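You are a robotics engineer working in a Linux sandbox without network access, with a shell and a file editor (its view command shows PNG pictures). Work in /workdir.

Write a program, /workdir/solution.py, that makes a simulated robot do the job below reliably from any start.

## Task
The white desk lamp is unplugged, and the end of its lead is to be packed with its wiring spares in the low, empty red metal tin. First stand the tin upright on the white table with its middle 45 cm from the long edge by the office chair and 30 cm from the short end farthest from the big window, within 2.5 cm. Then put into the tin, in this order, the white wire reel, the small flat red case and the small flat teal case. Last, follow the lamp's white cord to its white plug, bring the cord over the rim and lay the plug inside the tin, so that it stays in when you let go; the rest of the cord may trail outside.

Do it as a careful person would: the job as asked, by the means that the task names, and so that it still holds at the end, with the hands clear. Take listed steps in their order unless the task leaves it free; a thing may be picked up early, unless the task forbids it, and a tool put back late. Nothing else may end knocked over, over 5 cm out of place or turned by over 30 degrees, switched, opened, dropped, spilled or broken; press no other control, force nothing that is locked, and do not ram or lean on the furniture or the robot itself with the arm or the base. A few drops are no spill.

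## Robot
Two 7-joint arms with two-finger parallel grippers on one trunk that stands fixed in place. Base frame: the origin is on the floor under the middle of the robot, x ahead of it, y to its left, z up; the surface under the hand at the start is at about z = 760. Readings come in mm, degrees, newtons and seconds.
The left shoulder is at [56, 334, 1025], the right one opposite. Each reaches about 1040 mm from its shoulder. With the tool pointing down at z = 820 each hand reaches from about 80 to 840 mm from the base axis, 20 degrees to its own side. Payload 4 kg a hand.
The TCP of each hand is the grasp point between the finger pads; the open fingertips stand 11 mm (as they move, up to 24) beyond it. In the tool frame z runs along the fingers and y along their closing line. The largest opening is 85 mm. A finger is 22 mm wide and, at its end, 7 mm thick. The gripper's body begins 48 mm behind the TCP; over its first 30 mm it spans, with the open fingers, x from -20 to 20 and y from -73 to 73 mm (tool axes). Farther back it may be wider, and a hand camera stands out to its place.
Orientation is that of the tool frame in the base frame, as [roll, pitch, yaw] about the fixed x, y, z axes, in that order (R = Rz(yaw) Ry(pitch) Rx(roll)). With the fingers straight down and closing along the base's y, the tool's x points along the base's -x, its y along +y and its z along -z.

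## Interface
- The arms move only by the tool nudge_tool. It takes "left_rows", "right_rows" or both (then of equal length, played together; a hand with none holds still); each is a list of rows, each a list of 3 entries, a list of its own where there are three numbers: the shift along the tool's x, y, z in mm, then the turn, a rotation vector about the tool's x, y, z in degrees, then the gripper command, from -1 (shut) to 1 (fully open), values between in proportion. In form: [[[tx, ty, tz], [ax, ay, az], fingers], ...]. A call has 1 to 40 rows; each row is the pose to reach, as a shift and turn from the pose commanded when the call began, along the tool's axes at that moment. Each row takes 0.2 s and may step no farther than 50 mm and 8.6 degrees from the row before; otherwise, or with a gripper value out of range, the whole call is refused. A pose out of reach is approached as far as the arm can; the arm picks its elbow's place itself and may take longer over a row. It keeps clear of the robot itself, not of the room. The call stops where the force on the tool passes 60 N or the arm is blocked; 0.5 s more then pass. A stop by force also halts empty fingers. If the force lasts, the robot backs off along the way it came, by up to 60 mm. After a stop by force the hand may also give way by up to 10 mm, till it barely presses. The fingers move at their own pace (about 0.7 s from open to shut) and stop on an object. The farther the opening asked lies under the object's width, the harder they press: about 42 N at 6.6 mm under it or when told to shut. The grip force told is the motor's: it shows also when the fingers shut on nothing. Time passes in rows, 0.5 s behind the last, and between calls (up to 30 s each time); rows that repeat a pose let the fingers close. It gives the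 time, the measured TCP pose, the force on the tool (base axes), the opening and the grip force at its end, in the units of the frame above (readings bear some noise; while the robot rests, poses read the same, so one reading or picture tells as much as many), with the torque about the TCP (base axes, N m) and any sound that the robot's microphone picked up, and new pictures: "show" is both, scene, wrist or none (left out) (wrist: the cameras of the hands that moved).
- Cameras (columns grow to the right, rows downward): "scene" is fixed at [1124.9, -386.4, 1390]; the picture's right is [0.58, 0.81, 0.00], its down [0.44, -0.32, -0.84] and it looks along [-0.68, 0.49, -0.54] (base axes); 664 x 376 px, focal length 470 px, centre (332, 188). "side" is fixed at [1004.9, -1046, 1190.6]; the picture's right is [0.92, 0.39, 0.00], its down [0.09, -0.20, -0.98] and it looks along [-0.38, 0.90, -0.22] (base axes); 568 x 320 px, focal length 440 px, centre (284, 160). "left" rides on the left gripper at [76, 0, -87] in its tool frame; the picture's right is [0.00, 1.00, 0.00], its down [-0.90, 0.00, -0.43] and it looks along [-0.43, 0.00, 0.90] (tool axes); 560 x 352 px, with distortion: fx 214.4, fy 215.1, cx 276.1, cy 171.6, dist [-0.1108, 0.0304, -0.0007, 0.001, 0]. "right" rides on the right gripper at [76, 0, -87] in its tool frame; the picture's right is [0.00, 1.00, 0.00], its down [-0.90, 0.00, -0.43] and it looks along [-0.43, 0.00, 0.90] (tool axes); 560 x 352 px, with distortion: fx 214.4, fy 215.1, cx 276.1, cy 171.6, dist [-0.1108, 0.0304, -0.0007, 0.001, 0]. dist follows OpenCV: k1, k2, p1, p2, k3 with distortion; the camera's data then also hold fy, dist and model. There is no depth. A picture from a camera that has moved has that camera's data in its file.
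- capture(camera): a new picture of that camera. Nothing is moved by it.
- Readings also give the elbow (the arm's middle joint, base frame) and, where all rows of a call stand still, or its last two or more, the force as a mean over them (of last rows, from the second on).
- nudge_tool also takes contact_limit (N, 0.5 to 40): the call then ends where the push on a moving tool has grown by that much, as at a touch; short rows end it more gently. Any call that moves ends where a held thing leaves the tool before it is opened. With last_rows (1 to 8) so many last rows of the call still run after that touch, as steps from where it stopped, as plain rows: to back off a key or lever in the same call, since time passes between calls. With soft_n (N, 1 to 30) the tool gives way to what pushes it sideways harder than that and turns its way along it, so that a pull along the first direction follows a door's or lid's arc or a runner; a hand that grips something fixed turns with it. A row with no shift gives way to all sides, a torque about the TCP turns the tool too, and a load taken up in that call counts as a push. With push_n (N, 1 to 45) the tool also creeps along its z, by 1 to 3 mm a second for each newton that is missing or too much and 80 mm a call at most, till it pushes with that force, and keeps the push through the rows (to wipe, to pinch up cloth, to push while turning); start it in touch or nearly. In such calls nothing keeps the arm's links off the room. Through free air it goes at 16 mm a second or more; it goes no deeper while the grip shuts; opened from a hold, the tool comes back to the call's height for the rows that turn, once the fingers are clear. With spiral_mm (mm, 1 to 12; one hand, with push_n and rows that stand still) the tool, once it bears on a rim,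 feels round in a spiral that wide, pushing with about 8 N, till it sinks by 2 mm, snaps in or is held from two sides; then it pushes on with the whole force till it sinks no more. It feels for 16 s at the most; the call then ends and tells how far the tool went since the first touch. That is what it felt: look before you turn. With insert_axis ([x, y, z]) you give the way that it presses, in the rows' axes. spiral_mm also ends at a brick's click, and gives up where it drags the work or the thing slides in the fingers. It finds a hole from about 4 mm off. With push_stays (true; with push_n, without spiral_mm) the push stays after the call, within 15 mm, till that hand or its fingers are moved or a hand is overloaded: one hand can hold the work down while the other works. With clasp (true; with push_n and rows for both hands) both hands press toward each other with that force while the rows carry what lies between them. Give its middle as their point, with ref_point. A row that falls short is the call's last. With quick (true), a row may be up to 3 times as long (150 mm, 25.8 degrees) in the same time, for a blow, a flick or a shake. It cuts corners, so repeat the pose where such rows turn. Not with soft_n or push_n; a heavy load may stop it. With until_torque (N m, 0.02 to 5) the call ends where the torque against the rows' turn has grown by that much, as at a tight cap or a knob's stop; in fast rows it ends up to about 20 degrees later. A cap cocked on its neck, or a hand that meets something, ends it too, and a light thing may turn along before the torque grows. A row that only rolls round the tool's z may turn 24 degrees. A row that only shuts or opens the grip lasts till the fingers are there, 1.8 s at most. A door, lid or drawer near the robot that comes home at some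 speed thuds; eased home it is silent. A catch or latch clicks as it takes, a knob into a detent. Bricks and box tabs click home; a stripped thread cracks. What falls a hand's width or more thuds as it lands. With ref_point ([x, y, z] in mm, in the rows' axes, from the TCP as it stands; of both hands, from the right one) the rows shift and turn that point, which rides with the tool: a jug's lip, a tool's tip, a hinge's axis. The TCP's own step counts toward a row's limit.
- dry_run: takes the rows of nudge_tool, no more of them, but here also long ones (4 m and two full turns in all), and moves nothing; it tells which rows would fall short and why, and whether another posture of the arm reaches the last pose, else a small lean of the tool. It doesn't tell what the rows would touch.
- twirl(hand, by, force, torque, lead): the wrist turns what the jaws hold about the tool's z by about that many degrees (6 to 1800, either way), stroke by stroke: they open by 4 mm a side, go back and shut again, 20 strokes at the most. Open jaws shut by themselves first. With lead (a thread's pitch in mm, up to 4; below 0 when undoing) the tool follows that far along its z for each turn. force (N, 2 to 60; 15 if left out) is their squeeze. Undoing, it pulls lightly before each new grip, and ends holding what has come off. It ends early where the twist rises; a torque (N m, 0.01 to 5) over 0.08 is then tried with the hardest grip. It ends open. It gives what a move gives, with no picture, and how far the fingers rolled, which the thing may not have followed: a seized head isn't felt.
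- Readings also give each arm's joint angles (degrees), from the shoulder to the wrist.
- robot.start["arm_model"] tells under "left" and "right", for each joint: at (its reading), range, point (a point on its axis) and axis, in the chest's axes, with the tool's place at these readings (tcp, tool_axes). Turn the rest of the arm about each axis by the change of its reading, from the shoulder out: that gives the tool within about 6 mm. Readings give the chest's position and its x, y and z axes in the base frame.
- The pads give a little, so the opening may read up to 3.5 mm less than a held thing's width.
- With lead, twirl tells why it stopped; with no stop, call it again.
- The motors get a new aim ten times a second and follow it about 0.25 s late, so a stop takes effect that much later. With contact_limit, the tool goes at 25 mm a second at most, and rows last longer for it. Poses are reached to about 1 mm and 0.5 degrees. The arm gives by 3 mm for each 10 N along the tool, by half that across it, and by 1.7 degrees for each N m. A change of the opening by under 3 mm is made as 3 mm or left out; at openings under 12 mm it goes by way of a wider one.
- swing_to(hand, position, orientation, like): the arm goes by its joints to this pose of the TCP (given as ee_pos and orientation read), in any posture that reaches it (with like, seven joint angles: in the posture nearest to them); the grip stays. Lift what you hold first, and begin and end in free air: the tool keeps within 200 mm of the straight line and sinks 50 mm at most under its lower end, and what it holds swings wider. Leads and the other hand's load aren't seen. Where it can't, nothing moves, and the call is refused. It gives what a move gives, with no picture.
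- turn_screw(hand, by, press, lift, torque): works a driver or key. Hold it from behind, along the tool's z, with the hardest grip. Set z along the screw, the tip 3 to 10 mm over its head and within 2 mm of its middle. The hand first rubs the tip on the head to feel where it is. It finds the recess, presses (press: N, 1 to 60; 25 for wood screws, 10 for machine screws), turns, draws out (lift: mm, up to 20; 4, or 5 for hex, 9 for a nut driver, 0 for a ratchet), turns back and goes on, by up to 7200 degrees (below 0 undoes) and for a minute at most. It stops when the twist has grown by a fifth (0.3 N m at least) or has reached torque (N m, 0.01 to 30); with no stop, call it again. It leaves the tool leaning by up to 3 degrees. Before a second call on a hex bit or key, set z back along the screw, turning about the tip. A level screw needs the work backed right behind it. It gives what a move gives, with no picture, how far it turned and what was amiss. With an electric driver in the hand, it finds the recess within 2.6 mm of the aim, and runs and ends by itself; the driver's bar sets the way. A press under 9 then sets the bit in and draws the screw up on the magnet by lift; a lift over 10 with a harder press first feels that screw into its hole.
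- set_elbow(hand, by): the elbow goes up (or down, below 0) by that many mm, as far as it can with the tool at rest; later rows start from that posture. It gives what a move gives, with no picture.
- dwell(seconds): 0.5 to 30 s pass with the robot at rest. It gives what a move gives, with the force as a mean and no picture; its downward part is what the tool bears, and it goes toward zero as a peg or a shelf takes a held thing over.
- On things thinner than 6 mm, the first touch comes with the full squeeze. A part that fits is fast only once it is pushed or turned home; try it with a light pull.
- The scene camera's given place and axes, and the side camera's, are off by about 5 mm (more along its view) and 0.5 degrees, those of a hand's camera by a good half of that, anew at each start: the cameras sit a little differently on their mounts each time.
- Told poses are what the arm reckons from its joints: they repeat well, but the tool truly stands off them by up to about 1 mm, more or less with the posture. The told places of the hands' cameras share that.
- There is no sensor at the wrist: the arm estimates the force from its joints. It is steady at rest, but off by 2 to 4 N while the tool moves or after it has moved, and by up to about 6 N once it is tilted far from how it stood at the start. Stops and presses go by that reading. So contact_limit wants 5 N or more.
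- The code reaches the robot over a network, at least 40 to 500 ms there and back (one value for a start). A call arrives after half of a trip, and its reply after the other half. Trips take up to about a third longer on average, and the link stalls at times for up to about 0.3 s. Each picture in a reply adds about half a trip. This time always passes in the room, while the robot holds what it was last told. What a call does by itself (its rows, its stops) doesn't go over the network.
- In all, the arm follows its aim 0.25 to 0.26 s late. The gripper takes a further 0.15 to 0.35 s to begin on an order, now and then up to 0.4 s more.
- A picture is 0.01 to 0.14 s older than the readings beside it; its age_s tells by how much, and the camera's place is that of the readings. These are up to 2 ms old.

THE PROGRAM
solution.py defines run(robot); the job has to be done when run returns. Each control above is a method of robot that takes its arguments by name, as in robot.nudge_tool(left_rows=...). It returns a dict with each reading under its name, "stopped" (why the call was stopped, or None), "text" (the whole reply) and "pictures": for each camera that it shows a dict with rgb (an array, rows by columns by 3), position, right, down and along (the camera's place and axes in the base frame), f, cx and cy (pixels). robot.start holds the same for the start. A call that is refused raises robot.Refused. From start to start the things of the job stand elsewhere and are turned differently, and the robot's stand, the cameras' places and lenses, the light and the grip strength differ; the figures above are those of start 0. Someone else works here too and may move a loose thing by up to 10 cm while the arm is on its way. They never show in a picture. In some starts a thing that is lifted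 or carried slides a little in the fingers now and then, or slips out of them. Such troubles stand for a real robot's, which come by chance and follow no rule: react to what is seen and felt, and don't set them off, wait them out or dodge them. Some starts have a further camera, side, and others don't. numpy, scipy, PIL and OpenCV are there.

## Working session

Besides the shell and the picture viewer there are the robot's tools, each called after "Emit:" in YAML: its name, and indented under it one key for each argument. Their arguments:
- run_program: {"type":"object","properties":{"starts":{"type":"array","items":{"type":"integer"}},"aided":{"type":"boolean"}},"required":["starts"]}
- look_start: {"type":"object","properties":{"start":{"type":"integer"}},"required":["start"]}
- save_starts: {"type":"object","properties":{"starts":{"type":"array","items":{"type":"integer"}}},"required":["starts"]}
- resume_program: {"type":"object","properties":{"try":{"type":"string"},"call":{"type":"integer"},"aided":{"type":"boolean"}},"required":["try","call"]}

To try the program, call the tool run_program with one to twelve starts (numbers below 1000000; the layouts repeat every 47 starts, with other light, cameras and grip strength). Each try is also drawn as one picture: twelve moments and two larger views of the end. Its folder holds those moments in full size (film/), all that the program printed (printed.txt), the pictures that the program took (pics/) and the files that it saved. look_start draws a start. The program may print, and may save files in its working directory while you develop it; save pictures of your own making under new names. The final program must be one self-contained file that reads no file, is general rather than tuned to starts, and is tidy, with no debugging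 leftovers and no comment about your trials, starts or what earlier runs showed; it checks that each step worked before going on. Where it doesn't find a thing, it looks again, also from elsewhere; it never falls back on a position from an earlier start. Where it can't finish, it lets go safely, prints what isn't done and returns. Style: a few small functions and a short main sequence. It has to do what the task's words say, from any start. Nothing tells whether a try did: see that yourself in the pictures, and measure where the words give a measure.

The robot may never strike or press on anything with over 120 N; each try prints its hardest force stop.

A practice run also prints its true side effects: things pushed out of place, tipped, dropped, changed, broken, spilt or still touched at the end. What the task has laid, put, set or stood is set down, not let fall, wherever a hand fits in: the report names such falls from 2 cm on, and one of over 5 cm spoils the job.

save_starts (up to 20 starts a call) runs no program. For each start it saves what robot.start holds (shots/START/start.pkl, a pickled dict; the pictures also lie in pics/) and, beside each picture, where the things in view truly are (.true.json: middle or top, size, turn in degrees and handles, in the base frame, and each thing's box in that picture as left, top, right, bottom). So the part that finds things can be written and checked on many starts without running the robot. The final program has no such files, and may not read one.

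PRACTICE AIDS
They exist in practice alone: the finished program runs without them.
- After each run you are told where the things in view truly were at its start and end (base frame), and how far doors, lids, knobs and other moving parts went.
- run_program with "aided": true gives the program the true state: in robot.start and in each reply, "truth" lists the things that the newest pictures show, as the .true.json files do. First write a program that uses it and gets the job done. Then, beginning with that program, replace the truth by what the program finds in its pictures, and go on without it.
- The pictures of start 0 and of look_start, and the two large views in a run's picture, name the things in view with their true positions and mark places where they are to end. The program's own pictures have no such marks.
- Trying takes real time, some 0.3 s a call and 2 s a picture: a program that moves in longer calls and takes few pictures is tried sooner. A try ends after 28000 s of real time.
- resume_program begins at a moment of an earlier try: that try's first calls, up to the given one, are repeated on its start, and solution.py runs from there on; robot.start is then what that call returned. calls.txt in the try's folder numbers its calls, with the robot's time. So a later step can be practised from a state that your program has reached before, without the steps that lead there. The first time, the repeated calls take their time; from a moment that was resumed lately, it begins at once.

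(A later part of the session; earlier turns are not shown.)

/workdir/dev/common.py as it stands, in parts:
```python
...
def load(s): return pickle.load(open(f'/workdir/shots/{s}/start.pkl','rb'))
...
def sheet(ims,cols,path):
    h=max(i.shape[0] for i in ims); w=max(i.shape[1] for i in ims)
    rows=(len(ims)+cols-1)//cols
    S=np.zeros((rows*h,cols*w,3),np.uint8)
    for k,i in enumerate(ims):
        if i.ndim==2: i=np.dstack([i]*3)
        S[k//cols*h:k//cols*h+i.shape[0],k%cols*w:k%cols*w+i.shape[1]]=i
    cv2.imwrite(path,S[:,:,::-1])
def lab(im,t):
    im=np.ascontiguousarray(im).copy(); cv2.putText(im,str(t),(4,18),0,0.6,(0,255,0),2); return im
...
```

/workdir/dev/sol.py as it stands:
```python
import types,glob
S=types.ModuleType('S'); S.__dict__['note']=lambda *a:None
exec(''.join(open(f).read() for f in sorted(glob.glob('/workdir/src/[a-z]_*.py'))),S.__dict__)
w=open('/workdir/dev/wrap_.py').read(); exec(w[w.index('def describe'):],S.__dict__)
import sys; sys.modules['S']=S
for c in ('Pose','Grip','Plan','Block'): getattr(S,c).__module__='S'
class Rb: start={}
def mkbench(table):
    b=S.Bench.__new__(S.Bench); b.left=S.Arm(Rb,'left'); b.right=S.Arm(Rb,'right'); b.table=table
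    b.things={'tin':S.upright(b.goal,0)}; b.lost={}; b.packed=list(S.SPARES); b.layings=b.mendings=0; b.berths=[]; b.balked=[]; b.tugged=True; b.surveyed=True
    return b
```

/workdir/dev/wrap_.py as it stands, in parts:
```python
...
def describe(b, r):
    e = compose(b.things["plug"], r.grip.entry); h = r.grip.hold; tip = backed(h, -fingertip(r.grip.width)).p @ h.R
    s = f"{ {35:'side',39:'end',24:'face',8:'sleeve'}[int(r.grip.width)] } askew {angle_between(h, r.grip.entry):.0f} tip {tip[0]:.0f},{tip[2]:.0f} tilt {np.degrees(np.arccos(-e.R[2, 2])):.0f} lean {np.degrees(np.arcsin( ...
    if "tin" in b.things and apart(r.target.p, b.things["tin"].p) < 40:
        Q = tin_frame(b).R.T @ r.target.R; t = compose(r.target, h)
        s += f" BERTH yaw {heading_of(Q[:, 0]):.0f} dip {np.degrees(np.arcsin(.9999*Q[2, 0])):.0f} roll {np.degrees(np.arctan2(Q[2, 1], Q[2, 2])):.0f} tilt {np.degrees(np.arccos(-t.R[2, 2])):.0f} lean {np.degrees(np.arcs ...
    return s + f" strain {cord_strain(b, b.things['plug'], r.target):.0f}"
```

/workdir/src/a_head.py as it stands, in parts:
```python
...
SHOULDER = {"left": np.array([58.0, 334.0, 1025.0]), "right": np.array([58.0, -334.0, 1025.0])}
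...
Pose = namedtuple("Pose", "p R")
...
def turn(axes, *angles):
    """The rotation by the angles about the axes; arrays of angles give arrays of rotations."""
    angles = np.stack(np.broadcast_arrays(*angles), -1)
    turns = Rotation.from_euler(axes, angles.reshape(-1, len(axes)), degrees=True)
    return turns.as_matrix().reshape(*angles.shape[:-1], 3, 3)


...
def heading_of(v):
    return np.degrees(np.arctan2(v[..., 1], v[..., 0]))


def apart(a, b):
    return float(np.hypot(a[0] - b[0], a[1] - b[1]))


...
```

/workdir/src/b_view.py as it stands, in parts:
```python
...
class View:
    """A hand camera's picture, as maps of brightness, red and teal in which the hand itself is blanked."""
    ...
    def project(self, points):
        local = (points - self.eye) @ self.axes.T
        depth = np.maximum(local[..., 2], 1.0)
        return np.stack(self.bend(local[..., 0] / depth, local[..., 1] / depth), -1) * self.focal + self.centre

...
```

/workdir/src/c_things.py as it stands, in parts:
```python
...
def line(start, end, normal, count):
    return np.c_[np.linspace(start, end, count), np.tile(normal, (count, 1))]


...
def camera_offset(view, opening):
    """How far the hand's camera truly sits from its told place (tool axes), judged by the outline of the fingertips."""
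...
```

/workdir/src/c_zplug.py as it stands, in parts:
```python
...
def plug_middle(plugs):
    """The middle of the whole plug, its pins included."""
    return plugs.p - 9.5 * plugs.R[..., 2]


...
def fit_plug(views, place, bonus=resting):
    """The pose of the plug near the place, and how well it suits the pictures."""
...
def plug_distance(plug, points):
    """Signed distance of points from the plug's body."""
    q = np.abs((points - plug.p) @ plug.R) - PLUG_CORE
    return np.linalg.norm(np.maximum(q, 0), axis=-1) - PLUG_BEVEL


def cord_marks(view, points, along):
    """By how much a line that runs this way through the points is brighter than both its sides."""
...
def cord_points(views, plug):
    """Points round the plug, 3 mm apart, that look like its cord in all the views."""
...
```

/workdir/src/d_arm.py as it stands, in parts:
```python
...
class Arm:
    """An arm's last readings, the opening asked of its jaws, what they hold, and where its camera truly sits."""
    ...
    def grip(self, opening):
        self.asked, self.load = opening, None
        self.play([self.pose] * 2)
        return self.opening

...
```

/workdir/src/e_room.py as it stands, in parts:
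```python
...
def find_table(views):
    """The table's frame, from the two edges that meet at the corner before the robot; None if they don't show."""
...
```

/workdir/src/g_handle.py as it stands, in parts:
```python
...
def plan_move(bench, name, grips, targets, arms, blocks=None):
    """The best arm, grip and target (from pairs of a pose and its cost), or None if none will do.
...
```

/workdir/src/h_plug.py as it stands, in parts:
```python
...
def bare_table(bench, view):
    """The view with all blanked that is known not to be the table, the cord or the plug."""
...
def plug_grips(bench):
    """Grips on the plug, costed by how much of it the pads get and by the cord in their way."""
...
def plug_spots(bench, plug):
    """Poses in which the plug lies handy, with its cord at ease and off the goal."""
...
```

View /workdir/tmp/a.png

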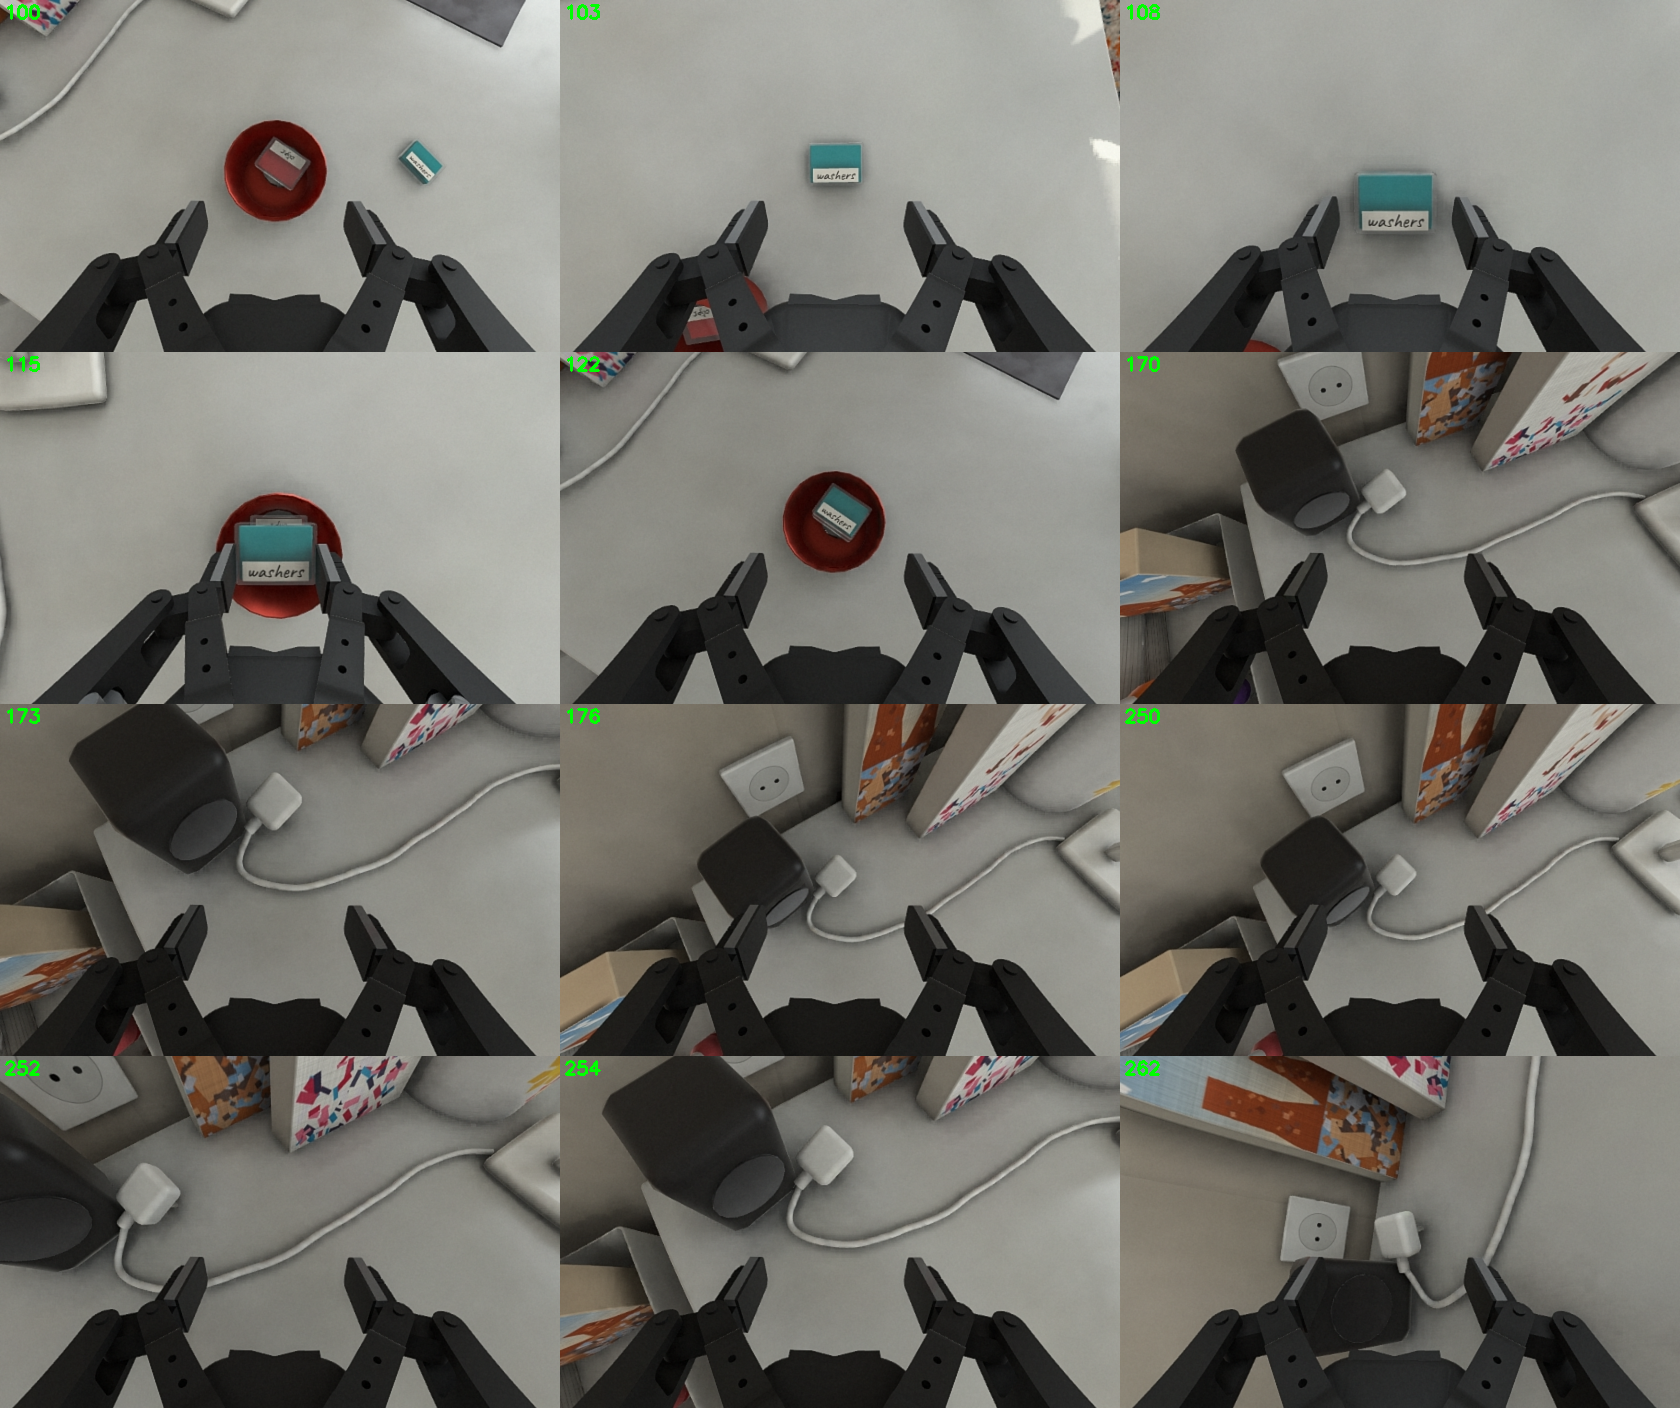

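```bash
cd /workdir/dev; python - <<E
from common import *
ims=[lab(cv2.imread(f'/workdir/runs/040_start353/pics/{n:03d}_left.png')[:,:,::-1],n) for n in (124,129,134,140,149,164,277,283,288)]
sheet(ims,3,'/workdir/tmp/a.png')
E
sed -n 85,122p ../runs/040_start353/calls.txt | tr '\n' ';'; ls -d ../runs/*start{24,71,118,165,212,259,306} 2>/dev/null
```

```text
85 144.1 s nudge_tool;86 144.3 s capture;87 146.6 s nudge_tool;88 148.0 s nudge_tool;89 149.9 s nudge_tool;90 151.9 s nudge_tool;91 152.8 s nudge_tool;92 152.9 s capture;93 154.0 s nudge_tool;94 156.1 s nudge_tool;95 157.6 s nudge_tool;96 159.4 s nudge_tool;97 161.6 s nudge_tool;98 161.7 s capture;99 165.3 s nudge_tool;100 165.5 s capture;101 169.1 s nudge_tool;102 172.3 s set_elbow;103 173.3 s nudge_tool;104 173.4 s capture;105 174.8 s nudge_tool;106 177.2 s nudge_tool;107 178.0 s nudge_tool;108 178.2 s capture;109 181.5 s nudge_tool;110 183.8 s nudge_tool;111 187.7 s set_elbow;112 188.7 s nudge_tool;113 188.9 s capture;114 190.5 s nudge_tool;115 191.6 s nudge_tool;116 194.8 s nudge_tool;117 197.8 s nudge_tool;118 200.8 s nudge_tool;119 202.4 s nudge_tool;120 205.3 s nudge_tool;121 205.4 s capture;122 207.5 s nudge_tool;../runs/015_start24
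../runs/036_start165
```

View /workdir/tmp/a.png

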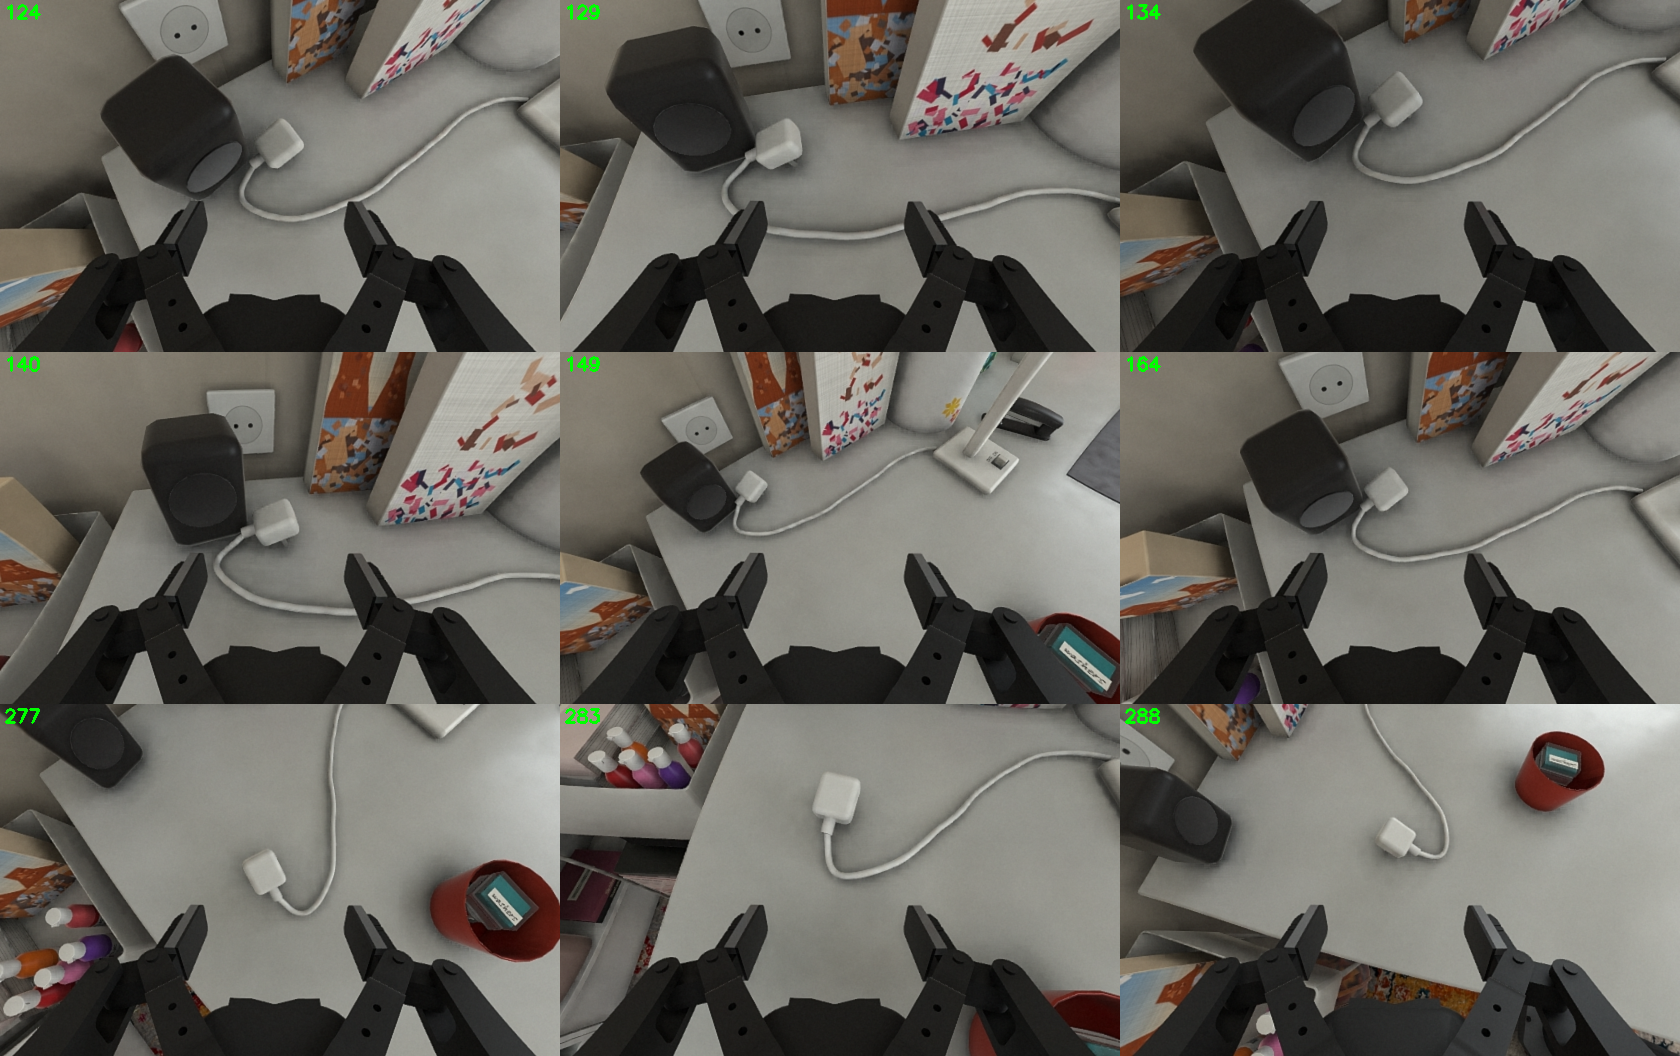

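```bash
cd /workdir/dev; cat ../runs/040_start353/pics/124_left.json; cat t54.py; cat > fromdisk.py <<'E'
from common import *
from sol import S, mkbench
def view(run,n,offset=np.zeros(3),opening=85):
    d=glob.glob(f'/workdir/runs/{run}')[0]; c=json.load(open(f'{d}/pics/{n:03d}_left.json')); c['rgb']=cv2.imread(f'{d}/pics/{n:03d}_left.png')[:,:,::-1].copy()
    right,down,along=(np.array(c[k]) for k in ('right','down','along')); t=np.radians(25.5)
    x=-np.cos(t)*down-np.sin(t)*along; z=-np.sin(t)*down+np.cos(t)*along
    R=S.Rotation.from_matrix(np.c_[x,right,z]).as_matrix()
    return S.View(c,S.Pose(np.array(c['position'])-R@S.CAMERA,R),opening,offset)
E
```

```text
{"position": [951.1, 508.9, 980.2], "right": [0.1942, -0.981, -0.0024], "down": [-0.9424, -0.1859, -0.278], "along": [0.2722, 0.0563, -0.9606], "f": 214.4, "cx": 276.1, "cy": 171.6, "fy": 215.1, "dist": [-0.1108, 0.0304, -0.0007, 0.001, 0], "model": "radial", "age_s": 0.039}from sol import *
import pickle,numpy as np,sys
from multiprocessing import Pool
F=pickle.load(open('fits2.pkl','rb'))
def one(f):
    run,n,table,pose,cord=f
    b=mkbench(S.Pose(*table)); pose=S.Pose(*pose); b.things['plug']=pose; b.cord=cord
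    p=S.plan_laying(b); s=f"{run[-11:]} {n} L{int(run.split('start')[1])%47} "; far=S.apart(pose.p,S.SHOULDER['left'])
    if p is None or (p.mark<-32 and far>850):
        grips=list(S.plug_grips(b)); g2=[g._replace(hold=g.entry) for g in grips]
        p=S.plan_move(b,'plug',g2,S.plug_spots(b,pose),[b.left]); s+='FETCH '
        if p is None: return s+'NONE'
    e=S.compose(pose,p.grip.entry); c=(cord-e.p)@e.R
    throat=(np.abs(c[:,0])<22)&(np.abs(c[:,1])<p.grip.opening/2+12)&(c[:,2]<-12)
    return s+f"{S.describe(b,p)} mark {p.mark:.0f} cordtop {cord[:,2].max()-760 if len(cord) else 0:.0f} n {len(cord)} throat {throat.sum()} zmin {c[throat,2].min() if throat.any() else 0:.0f}"
with Pool(4) as P: out=P.map(one,F)
open(sys.argv[1],'w').write('\n'.join(out)+'\n')
```

```bash
cd /workdir/dev; cat > t70.py <<'E'
from fromdisk import *
from multiprocessing import Pool
run='040_start353'
off=max((S.camera_offset(view(run,n),85) for n in (7,11,15,19,124)),key=lambda o:o[1])[0]; print(off)
table=S.find_table([view(run,n,off) for n in (0,7,11,15,19,23)]); print(table.p,S.heading_of(table.R[:,0]))
def one(ns):
    vs=[view(run,n,off) for n in ns]
    pose,score=S.fit_plug(vs,np.array([1035,521,790.]))
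    b=mkbench(table); b.things['plug']=pose; b.cord=S.cord_points(vs,pose)
    s=f"{ns} {S.plug_middle(pose).round(1)} tbl {((pose.p-table.p)@table.R).round()} head {S.heading_of(pose.R[:,0]):.0f} pitch {np.degrees(np.arcsin(pose.R[2,0])):.0f} roll {np.degrees(np.arcsin(pose.R[2,1])):.0f} up {pose.R[2,2]:.2f} score {score:.2f} cord {len(b.cord)}"
    grips=list(S.plug_grips(b)); g2=[g._replace(hold=g.entry) for g in grips]
    p=S.plan_move(b,'plug',g2,S.plug_spots(b,pose),[b.left])
    return s+f' grips {len(grips)} '+(S.describe(b,p)+f' open {p.grip.opening} mark {p.mark:.0f}' if p else 'NONE')
with Pool(4) as P: print('\n'.join(P.map(one,[(124,129,134),(164,170,173),(176,180,183),(186,190,193),(196,200,203),(206,212,215),(240,242,245),(250,252,254)])))
print(view(run,140).tool)
E
time python t70.py
```

```text
[ 3.62346709  0.47078666 -7.39792299]
[292.86630535  35.04036514 760.        ] -45.19999999999958
(124, 129, 134) [1035.7  519.3  782.3] tbl [176. 868.  31.] head 135 pitch -22 roll -1 up 0.93 score 2.43 cord 320 grips 478 end askew 0 tip -15,0 tilt 57 lean 27 twist 59 gap 14 strain 1 open 54 mark -120
(164, 170, 173) [1042.3  537.2  779.4] tbl [169. 884.  28.] head 146 pitch -19 roll -7 up 0.94 score 2.61 cord 1672 grips 0 NONE
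(176, 180, 183) [1042.1  537.8  780.4] tbl [169. 883.  29.] head 145 pitch -19 roll -13 up 0.92 score 2.60 cord 535 grips 426 NONE
(186, 190, 193) [1042.   537.5  781.3] tbl [168. 883.  30.] head 144 pitch -22 roll -13 up 0.90 score 2.60 cord 544 grips 782 NONE
(196, 200, 203) [1042.   537.9  781. ] tbl [168. 883.  30.] head 144 pitch -20 roll -13 up 0.91 score 2.60 cord 466 grips 1204 NONE
(206, 212, 215) [1041.9  537.8  780.4] tbl [169. 883.  29.] head 145 pitch -18 roll -13 up 0.93 score 2.61 cord 596 grips 374 NONE
(240, 242, 245) [1039.4  537.2  783.4] tbl [167. 882.  32.] head 145 pitch -18 roll -8 up 0.94 score 2.59 cord 204 grips 1040 NONE
(250, 252, 254) [1039.3  537.9  782. ] tbl [168. 882.  31.] head 147 pitch -12 roll -8 up 0.97 score 2.58 cord 250 grips 1280 side askew 0 tip 15,4 tilt 61 lean -52 twist 75 gap -2 strain 6 open 48 mark -136
Pose(p=array([959.98654553, 474.40633716, 831.08436811]), R=array([[ 0.25524868,  0.56621422,  0.78374075],
       [ 0.21803274, -0.82341989,  0.52387156],
       [ 0.94197125,  0.03716362, -0.33363008]]))
real	0m8.389s
user	0m14.859s
sys	0m0.401s
```

```bash
cd /workdir/dev; ls -t *.txt ../tmp/*.txt 2>/dev/null | head; time python t54.py ../tmp/p_cur.txt; grep FETCH ../tmp/p_cur.txt | cut -c1-170; grep -vc FETCH ../tmp/p_cur.txt
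```

```text
../tmp/o.txt
../tmp/o1.txt
../tmp/o0.txt
../tmp/p1.txt
../tmp/p0.txt
../tmp/notes.txt
013_start50 101 L3 FETCH side askew 0 tip -15,-4 tilt 54 lean 5 twist 25 gap -2 strain 7 mark -101 cordtop 113 n 454 throat 2 zmin -16
013_start56 135 L9 FETCH side askew 0 tip -5,0 tilt 50 lean 1 twist 15 gap 3 strain 12 mark -57 cordtop 131 n 467 throat 4 zmin -18
013_start57 113 L10 FETCH side askew 0 tip 0,-4 tilt 44 lean -1 twist 33 gap 17 strain 19 mark -64 cordtop 128 n 281 throat 27 zmin -48
013_start61 141 L14 FETCH side askew 0 tip -10,-8 tilt 50 lean -5 twist 15 gap 5 strain 7 mark -70 cordtop 122 n 394 throat 12 zmin -16
014_start47 142 L0 FETCH NONE
014_start47 149 L0 FETCH NONE
014_start47 169 L0 FETCH NONE
014_start48 103 L1 FETCH end askew 0 tip -15,4 tilt 48 lean 16 twist 37 gap 16 strain 3 mark -62 cordtop 104 n 334 throat 0 zmin 0
014_start49 110 L2 FETCH end askew 0 tip -15,0 tilt 49 lean 8 twist 45 gap 11 strain 2 mark -62 cordtop 122 n 353 throat 0 zmin 0
014_start49 135 L2 FETCH end askew 0 tip -15,0 tilt 50 lean 10 twist 48 gap 13 strain 2 mark -62 cordtop 119 n 357 throat 0 zmin 0
014_start49 154 L2 FETCH end askew 0 tip -15,-4 tilt 60 lean -1 twist 27 gap -1 strain 16 mark -95 cordtop 119 n 560 throat 0 zmin 0
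014_start49 172 L2 FETCH end askew 0 tip -15,-4 tilt 59 lean -0 twist 27 gap -2 strain 0 mark -91 cordtop 125 n 584 throat 0 zmin 0
014_start51 121 L4 FETCH end askew 0 tip -15,0 tilt 50 lean 10 twist 43 gap 10 strain 3 mark -68 cordtop 122 n 343 throat 0 zmin 0
015_start20 105 L20 FETCH end askew 0 tip -5,-8 tilt 53 lean -4 twist 1 gap -1 strain 11 mark -100 cordtop 128 n 350 throat 0 zmin 0
015_start20 125 L20 FETCH face askew 0 tip 10,-4 tilt 50 lean -49 twist 81 gap 13 strain 3 mark -72 cordtop 77 n 494 throat 0 zmin 0
015_start21 101 L21 FETCH face askew 0 tip 10,-4 tilt 50 lean -50 twist 103 gap 17 strain 1 mark -77 cordtop 71 n 138 throat 0 zmin 0
015_start23 109 L23 FETCH end askew 0 tip -10,-8 tilt 55 lean 28 twist 64 gap 30 strain 1 mark -84 cordtop 101 n 710 throat 0 zmin 0
015_start24 118 L24 FETCH end askew 0 tip 5,-8 tilt 58 lean 5 twist 24 gap 3 strain 5 mark -120 cordtop 53 n 426 throat 0 zmin 0
016_start29 118 L29 FETCH end askew 0 tip -15,0 tilt 52 lean 15 twist 46 gap 11 strain 2 mark -106 cordtop 131 n 563 throat 5 zmin -18
016_start30 119 L30 FETCH sleeve askew 0 tip -6,-24 tilt 50 lean -49 twist 86 gap 15 strain 2 mark -95 cordtop 116 n 523 throat 5 zmin -19
016_start31 140 L31 FETCH side askew 0 tip 5,0 tilt 45 lean -4 twist 26 gap 13 strain 29 mark -82 cordtop 128 n 226 throat 1 zmin -13
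016_start34 161 L34 FETCH sleeve askew 0 tip 1,-26 tilt 51 lean 13 twist 43 gap 16 strain 11 mark -72 cordtop 86 n 278 throat 0 zmin 0
016_start35 132 L35 FETCH side askew 0 tip -10,0 tilt 48 lean -3 twist 8 gap -0 strain 4 mark -57 cordtop 83 n 269 throat 0 zmin 0
016_start35 166 L35 FETCH sleeve askew 0 tip -16,-22 tilt 37 lean -13 twist 17 gap 2 strain 0 mark -69 cordtop 65 n 251 throat 0 zmin 0
35_start143 97 L2 FETCH end askew 0 tip -15,0 tilt 49 lean 7 twist 45 gap 12 strain 15 mark -63 cordtop 125 n 340 throat 0 zmin 0
35_start145 114 L4 FETCH end askew 0 tip -15,0 tilt 49 lean 1 twist 32 gap 10 strain 18 mark -61 cordtop 122 n 311 throat 0 zmin 0
35_start148 98 L7 FETCH end askew 0 tip -15,9 tilt 41 lean 12 twist 58 gap 30 strain 4 mark -54 cordtop 131 n 341 throat 0 zmin 0
35_start159 112 L18 FETCH end askew 0 tip -15,4 tilt 50 lean 17 twist 50 gap 9 strain 2 mark -81 cordtop 128 n 627 throat 0 zmin 0
36_start161 107 L20 FETCH end askew 0 tip -15,0 tilt 49 lean 3 twist 4 gap -0 strain 2 mark -90 cordtop 119 n 291 throat 0 zmin 0
36_start162 100 L21 FETCH face askew 0 tip 5,-4 tilt 53 lean -53 twist 72 gap 25 strain 9 mark -76 cordtop 53 n 205 throat 0 zmin 0
36_start164 95 L23 FETCH end askew 0 tip -10,-8 tilt 55 lean 28 twist 64 gap 30 strain 1 mark -84 cordtop 113 n 723 throat 0 zmin 0
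36_start165 108 L24 FETCH end askew 0 tip -15,0 tilt 58 lean 25 twist 60 gap 20 strain 3 mark -118 cordtop 53 n 266 throat 1 zmin -12
36_start166 35 L25 FETCH side askew 0 tip -5,4 tilt 41 lean -1 twist 12 gap 16 strain 32 mark -51 cordtop 92 n 169 throat 0 zmin 0
36_start170 155 L29 FETCH end askew 0 tip -15,4 tilt 62 lean 10 twist 47 gap 10 strain 5 mark -108 cordtop 128 n 392 throat 0 zmin 0
36_start170 178 L29 FETCH side askew 0 tip 15,4 tilt 71 lean -49 twist 66 gap -0 strain 2 mark -159 cordtop 128 n 544 throat 29 zmin -28
36_start195 98 L7 FETCH end askew 0 tip -15,9 tilt 41 lean 13 twist 58 gap 30 strain 4 mark -56 cordtop 134 n 324 throat 1 zmin -13
36_start195 168 L7 FETCH end askew 0 tip -15,9 tilt 42 lean 1 twist 26 gap 30 strain 8 mark -56 cordtop 62 n 119 throat 0 zmin 0
36_start195 192 L7 FETCH end askew 0 tip -15,4 tilt 42 lean -4 twist 33 gap 30 strain 8 mark -60 cordtop 80 n 120 throat 0 zmin 0
36_start195 218 L7 FETCH end askew 0 tip 5,-8 tilt 46 lean -2 twist 37 gap 30 strain 20 mark -56 cordtop 122 n 131 throat 0 zmin 0
36_start195 243 L7 FETCH end askew 0 tip 5,-8 tilt 49 lean 1 twist 36 gap 30 strain 20 mark -57 cordtop 77 n 126 throat 0 zmin 0
36_start195 265 L7 FETCH end askew 0 tip -15,9 tilt 43 lean -3 twist 32 gap 25 strain 11 mark -54 cordtop 71 n 175 throat 0 zmin 0
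36_start195 286 L7 FETCH sleeve askew 0 tip 32,-4 tilt 45 lean 40 twist 66 gap 30 strain 0 mark -62 cordtop 107 n 240 throat 0 zmin 0
36_start195 312 L7 FETCH end askew 0 tip -15,9 tilt 42 lean -0 twist 27 gap 27 strain 11 mark -54 cordtop 83 n 210 throat 1 zmin -13
75
real	4m19.443s
user	8m18.684s
sys	0m6.502s
```

```bash
cd /workdir/dev; ls; grep -l "def RESUME" *.py | head; cat endtruth.py; cat ed.py; cat n.sh k.sh; python - <<E
import pickle
F=pickle.load(open('fits2.pkl','rb')); print(len(F))
E
grep -l fits2 *.py
```

```text
bak
build.sh
cam_.py
close.pkl
clr.py
common.py
data.py
ed.py
endtruth.py
ex1.py
ex2.py
ex3.py
far.pkl
final.sh
fits.pkl
fits2.pkl
fits2_old.pkl
flip.py
forcemend.py
fromdisk.py
goalerr.py
intin.pkl
k.sh
kin.py
lampt.py
lampwatch.py
last.py
lay.py
lib0.py
mk_far.py
mk_tin.py
mkfits.py
n.sh
p.sh
pd.py
pics.py
plug.py
rec.py
res1.py
res2.py
res3.py
res4.py
res5.py
res6.py
res_lib.py
show.py
show1.py
show2.py
show3.py
show4.py
sol.py
t1.py
t10.py
t11.py
t12.py
t13.py
t14.py
t15.py
t16.py
t17.py
t18.py
t19.py
t2.py
t20.py
t21.py
t22.py
t23.py
t24.py
t25.py
t26.py
t27.py
t3.py
t30.py
t31.py
t32.py
t33.py
t34.py
t35.py
t4.py
t40.py
t5.py
t50.py
t51.py
t52.py
t53.py
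t54.py
t6.py
t7.py
t70.py
t8.py
t9.py
t_.py
table.py
tr.py
trace_old.py
wrap_.py
endtruth.py
forcemend.py
res1.py
res2.py
res3.py
res4.py
res5.py
res6.py

_B = []
_init = Bench.__init__
def _binit(self, robot): _init(self, robot); _B.append(self)
Bench.__init__ = _binit
def RESUME(robot):
    _run(robot); robot.capture(camera="scene"); b = _B[0]
    if TRUTH: print("END", rel(b, "plug"), "lamp", TRUTH.get("desk lamp", {}).get("yaw", 999) + 45, "layings", b.layings)
def sub(path, old, new, count=1):
    s=open(path).read(); assert old in s, (path, old[:70]); open(path,'w').write(s.replace(old,new,count))
def cut(path, start, end, new):
    s=open(path).read(); a=s.index(start); b=s.index(end,a) if end else len(s); open(path,'w').write(s[:a]+new+s[b:])
A,B,C,P,D,R,F,G,H,J=['/workdir/src/'+n+'.py' for n in 'a_head b_view c_things c_zplug d_arm e_room f_bench g_handle h_plug i_job'.split()]
#!/bin/bash
# compact notes: n.sh run from to
sed -e 's/_run_module_as_main>_run_code>//; s/_run>//; s/g>//g; s/>follow//; s/; the commanded pose.*//; s/the force on the tool changed by as much as was asked/touch/' /workdir/runs/$1/notes.txt | grep -v ' pic ' | sed -n "${2:-1},${3:-999}p" | cut -c1-215
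#!/bin/bash
for r in "$@"; do for d in /workdir/runs/$r; do echo "=== $(basename $d)"; /workdir/dev/n.sh $(basename $d) | grep -E '^(>> (fetch|lay|find)|   plug in|TROUBLE|short|survey plug|   plan.*strain|   in tin.*plug .-?[0-9]{1,2}, -?[0-9]{1,2},)' | cut -c1-200; done; done
mkfits.py
t40.py
t52.py
t54.pyTraceback (most recent call last):
  File "<stdin>", line 2, in <module>
ModuleNotFoundError: No module named 'S'
```

```bash
cd /workdir/dev; cat mkfits.py res6.py res_lib.py; sed -n 1,60p t52.py
```

```text
import os; os.environ['OMP_NUM_THREADS']=os.environ['OPENBLAS_NUM_THREADS']='1'
from sol import *
from common import *
import re
from multiprocessing import Pool
def one(d):
    L=pickle.load(open(d+'/log.pkl','rb')); arm=S.Arm(Rb,'left'); views={}; first=[]
    rd={}; cur=None
    for l in open(d+'/notes.txt'):
        m=re.match(r'\d+ \S* l t \S+ (\[.*?\]) (\[.*?\]) F .*? w (\S+)',l)
        if m: cur={'left_ee_pos':eval(m[1]),'left_orientation':eval(m[2]),'left_grip_width':float(m[3])}
        if re.match(r'\d+ pic',l): rd[int(l.split()[0])]=cur
    for n,w,o in L:
        if 'left' in o['pictures'] and (n==0 or 'survey' in w or 'inspect_plug' in w or 'cord_views' in w):
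            arm.reading=o if n==0 else rd[n]; views[n]=arm.view(o['pictures']['left'])
            if 'inspect_plug' not in w and n<40: first.append(views[n])
    table=S.find_table(first); out=[]; pics=[]
    for l in open(d+'/notes.txt'):
        if ' pic ' in l and 'inspect_plug' in l: pics.append(int(l.split()[0]))
        if l.startswith('   plug ['):
            p=np.array(re.findall(r'-?[\d.]+',l)[:3],float); vs=[views[n] for n in pics[-3:]]
            pose,s=S.fit_plug(vs,table.p+table.R@p)
            if s>1.35: out.append((d.split('/')[-1],pics[-1],table,pose,S.cord_points(vs,pose)))
    return out
if __name__=='__main__':
    old=pickle.load(open('fits2.pkl','rb')) if os.path.exists('fits2.pkl') else []
    ds=[d for p in sys.argv[1:] for d in sorted(glob.glob('/workdir/runs/'+p))]
    with Pool(4) as P: old+=sum(P.map(one,ds),[])
    pickle.dump(old,open('fits2.pkl','wb')); print(len(old))
def tuck_plug(bench, limit):
    arm, plug = bench.left, bench.things["plug"]
    R = next(R for R in attitude(arm.bearing(plug.p), np.arange(10, 40)) if arm.reaches(fingers_at(plug.p + 60 * UP, R, 0)))
    bench.travel(arm, fingers_at(plug.p + 60 * UP, R, 0))
    arm.grip(0)
    arm.move(fingers_at(plug.p + 28 * UP, R, 0))
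    low = np.r_[plug.p[:2], TABLE + 66]
    short = arm.feel(fingers_at(low, R, 0), limit=limit)
    arm.look(); print("   pressed: tip at", round(66 + short), rel(bench, "plug"), arm.reading["left_ft_force"])
    arm.move(fingers_at(plug.p + 20 * UP, R, 0), step=3)
    arm.move(fingers_at(plug.p + 70 * UP, R, 0), step=15)
def RESUME(robot):
    bench = make_bench(robot); tell(robot, bench, "before")
    for limit in (7, 12):
        inspect_tin(bench); tuck_plug(bench, limit); check_tin(bench); tell(robot, bench, f"after {limit}")
TOPS = [(1082, -474), (1153, -403), (1117, -438), (1117, -367), (1082, -403), (1153, -474)]
def make_bench(robot):
    bench = Bench.__new__(Bench)
    bench.left, bench.right = Arm(robot, "left"), Arm(robot, "right")
    bench.things, bench.lost, bench.packed, bench.cord, bench.layings, bench.mendings, bench.surveyed = {}, {}, list(SPARES), np.zeros((0, 3)), 0, 0, True
    bench.berths = []; bench.balked = []; bench.tugged = True
    bench.left.look(); robot.capture(camera="scene")
    R = turn("z", -45); tin = np.r_[TRUTH["tin"]["centre"][:2], TABLE]
    bench.table = Pose(tin - R @ GOAL, R); bench.things["tin"] = upright(tin, 0)
    bench.things["plug"] = upright(TRUTH["plug"]["centre"], 0)
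    return bench
def tell(robot, bench, tag):
    print(tag, rel(bench, "plug"), "tin", np.round(np.array(TRUTH["tin"]["centre"][:2]) - bench.goal[:2]), "lamp", TRUTH.get("desk lamp", {}).get("yaw"))
def experiment(robot, berths):
    global plug_berths
    bench, every = make_bench(robot), plug_berths
    for yaw, dip, roll in berths:
        def narrow(bench, plug):
            R = turn("ZYX", *np.array(list(product((yaw,), (-dip,), (roll - 10, roll, roll + 10)))).T)
            h = np.maximum(berth_heights(R), [[56], [64]]).ravel(); R = np.tile(R, (2, 1, 1))
            b = compose(tin_frame(bench), Pose((h[:, None] + 3) * UP + [GAP, 0, 0], R))
            return [(Pose(b.p[i], b.R[i]), h[i] - 50 + 5 * (i % 3 != 1)) for i in range(6)]
        try:
            recover(bench)
            plug = fresh_plug(bench)
            plug_berths = narrow
            plan = None if at_tin(bench, plug) else plan_laying(bench)
            if at_tin(bench, plug):
                fetch_plug(bench); fresh_plug(bench); plan = plan_laying(bench)
            if plan is None: print(yaw, dip, roll, "no plan"); continue
            take(bench, "plug", plan); lower_plug(bench, plan); inspect_tin(bench); robot.capture(camera="scene")
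            tell(robot, bench, f"{yaw} {dip} {roll} mark {plan.mark:.0f}")
        except Trouble as t: print(yaw, dip, roll, t)
from sol import *
import pickle,numpy as np,sys
from multiprocessing import Pool
F=pickle.load(open('fits2.pkl','rb'))
def one(f):
    run,n,table,pose,cord=f
    b=mkbench(S.Pose(*table)); pose=S.Pose(*pose); b.things['plug']=pose; b.cord=cord
    p=S.plan_laying(b); s=f"{run[-11:]} {n} "; far=S.apart(pose.p,S.SHOULDER['left'])
    if p is None or (p.mark<-32 and far>850):
        grips=list(S.plug_grips(b)); g2=[g._replace(hold=g.entry) for g in grips]
        q=S.plan_move(b,'plug',g2,S.plug_spots(b,pose),[b.left])
        if q is None: return s+'NONE'
        g=grips[[id(x) for x in g2].index(id(q.grip))]
        return s+f"FETCH {q.mark:.0f} c{g.cost:.0f} "+S.describe(b,q._replace(grip=g))
    return s+f"lay {p.mark:.0f} c{p.grip.cost:.0f} "+S.describe(b,p)
with Pool(4) as P: out=P.map(one,F)
open(sys.argv[1],'w').write('\n'.join(out)+'\n')
```

```bash
cd /workdir/dev; cat > mkfar2.py <<'E'
import os; os.environ['OMP_NUM_THREADS']=os.environ['OPENBLAS_NUM_THREADS']='1'
from fromdisk import *
import re
from multiprocessing import Pool
F=[f for f in pickle.load(open('fits2.pkl','rb')) if S.apart(f[3][0],S.SHOULDER['left'])>850]
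def one(run):
    d='/workdir/runs/'+run
    L=pickle.load(open(d+'/log.pkl','rb')); arm=S.Arm(type('R',(),{'start':{}}),'left'); views={}; rd={}; cur=None
    for l in open(d+'/notes.txt'):
        m=re.match(r'\d+ \S* l t \S+ (\[.*?\]) (\[.*?\]) F .*? w (\S+)',l)
        if m: cur={'left_ee_pos':eval(m[1]),'left_orientation':eval(m[2]),'left_grip_width':float(m[3])}
        if re.match(r'\d+ pic',l): rd[int(l.split()[0])]=cur
    for n,w,o in L:
        if 'left' in o['pictures'] and (n==0 or 'survey' in w or 'inspect_plug' in w or 'cord_views' in w):
            arm.reading=o if n==0 else rd[n]; v=arm.view(o['pictures']['left'])
            if 'inspect_plug' in w: views[n]=(v.picture,tuple(v.tool),arm.opening,arm.offset)
    return [(r,n,tuple(t),tuple(p),c,[views[k] for k in views if k<=n][-3:]) for r,n,t,p,c in F if r==run]
with Pool(4) as P: out=sum(P.map(one,sorted({f[0] for f in F})),[])
run='040_start353'; off=np.array([3.62,0.47,-7.4]); table=S.find_table([view(run,n,off) for n in (0,7,11,15,19,23)])
for ns in [(124,129,134),(164,170,173),(250,252,254)]:
    vs=[view(run,n,off) for n in ns]; pose,_=S.fit_plug(vs,np.array([1035,521,790.]))
    out.append((run,ns[-1],tuple(table),tuple(pose),S.cord_points(vs,pose),[(v.picture,tuple(v.tool),85,off) for v in vs]))
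pickle.dump(out,open('far2.pkl','wb')); print(len(out))
E
time python mkfar2.py
cat > t71.py <<'E'
from fromdisk import *
from itertools import product
import time
F=pickle.load(open('far2.pkl','rb'))
def trail(views,plug):
    points=np.array(list(product(range(-140,141,2),range(-140,141,2),[0])))+[*plug.p[:2],S.TABLE+2.3]
    points=points[S.plug_distance(plug,points)>30]
    ways=S.turn('z',range(0,180,15))[:,:,0]
    marks=np.nan_to_num([np.min([S.cord_marks(v,points+on*way,way) for v in views for on in (-5,5)],0) for way in ways])
    good=marks.max(0)>0.04
    return points[good],ways[marks.argmax(0)[good]],marks.max(0)[good]
ims=[]; seen=set()
for run,n,table,pose,cord,vs in F:
    if run in seen and '353' not in run: continue
    seen.add(run)
    b=mkbench(S.Pose(*table)); pose=S.Pose(*pose); b.things['plug']=pose
    views=[S.bare_table(b,S.View(p,S.Pose(*t),o,off)) for p,t,o,off in vs]
    t0=time.time(); P,W,M=trail(views,pose); v=views[0]
    im=np.ascontiguousarray(v.picture['rgb']).copy()
    for p,w in zip(P,W):
        a,c=v.project(np.array([p-3*w,p+3*w])).round().astype(int); cv2.line(im,tuple(a),tuple(c),(255,0,0),1)
    ims.append(lab(im[20:290,130:450],f'{run[-9:]} {len(P)} {time.time()-t0:.1f}'))
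sheet(ims,6,'/workdir/tmp/a.png'); print(len(ims))
E
python t71.py
```

```text
50
34
real	0m28.563s
user	0m50.274s
sys	0m1.582s
```

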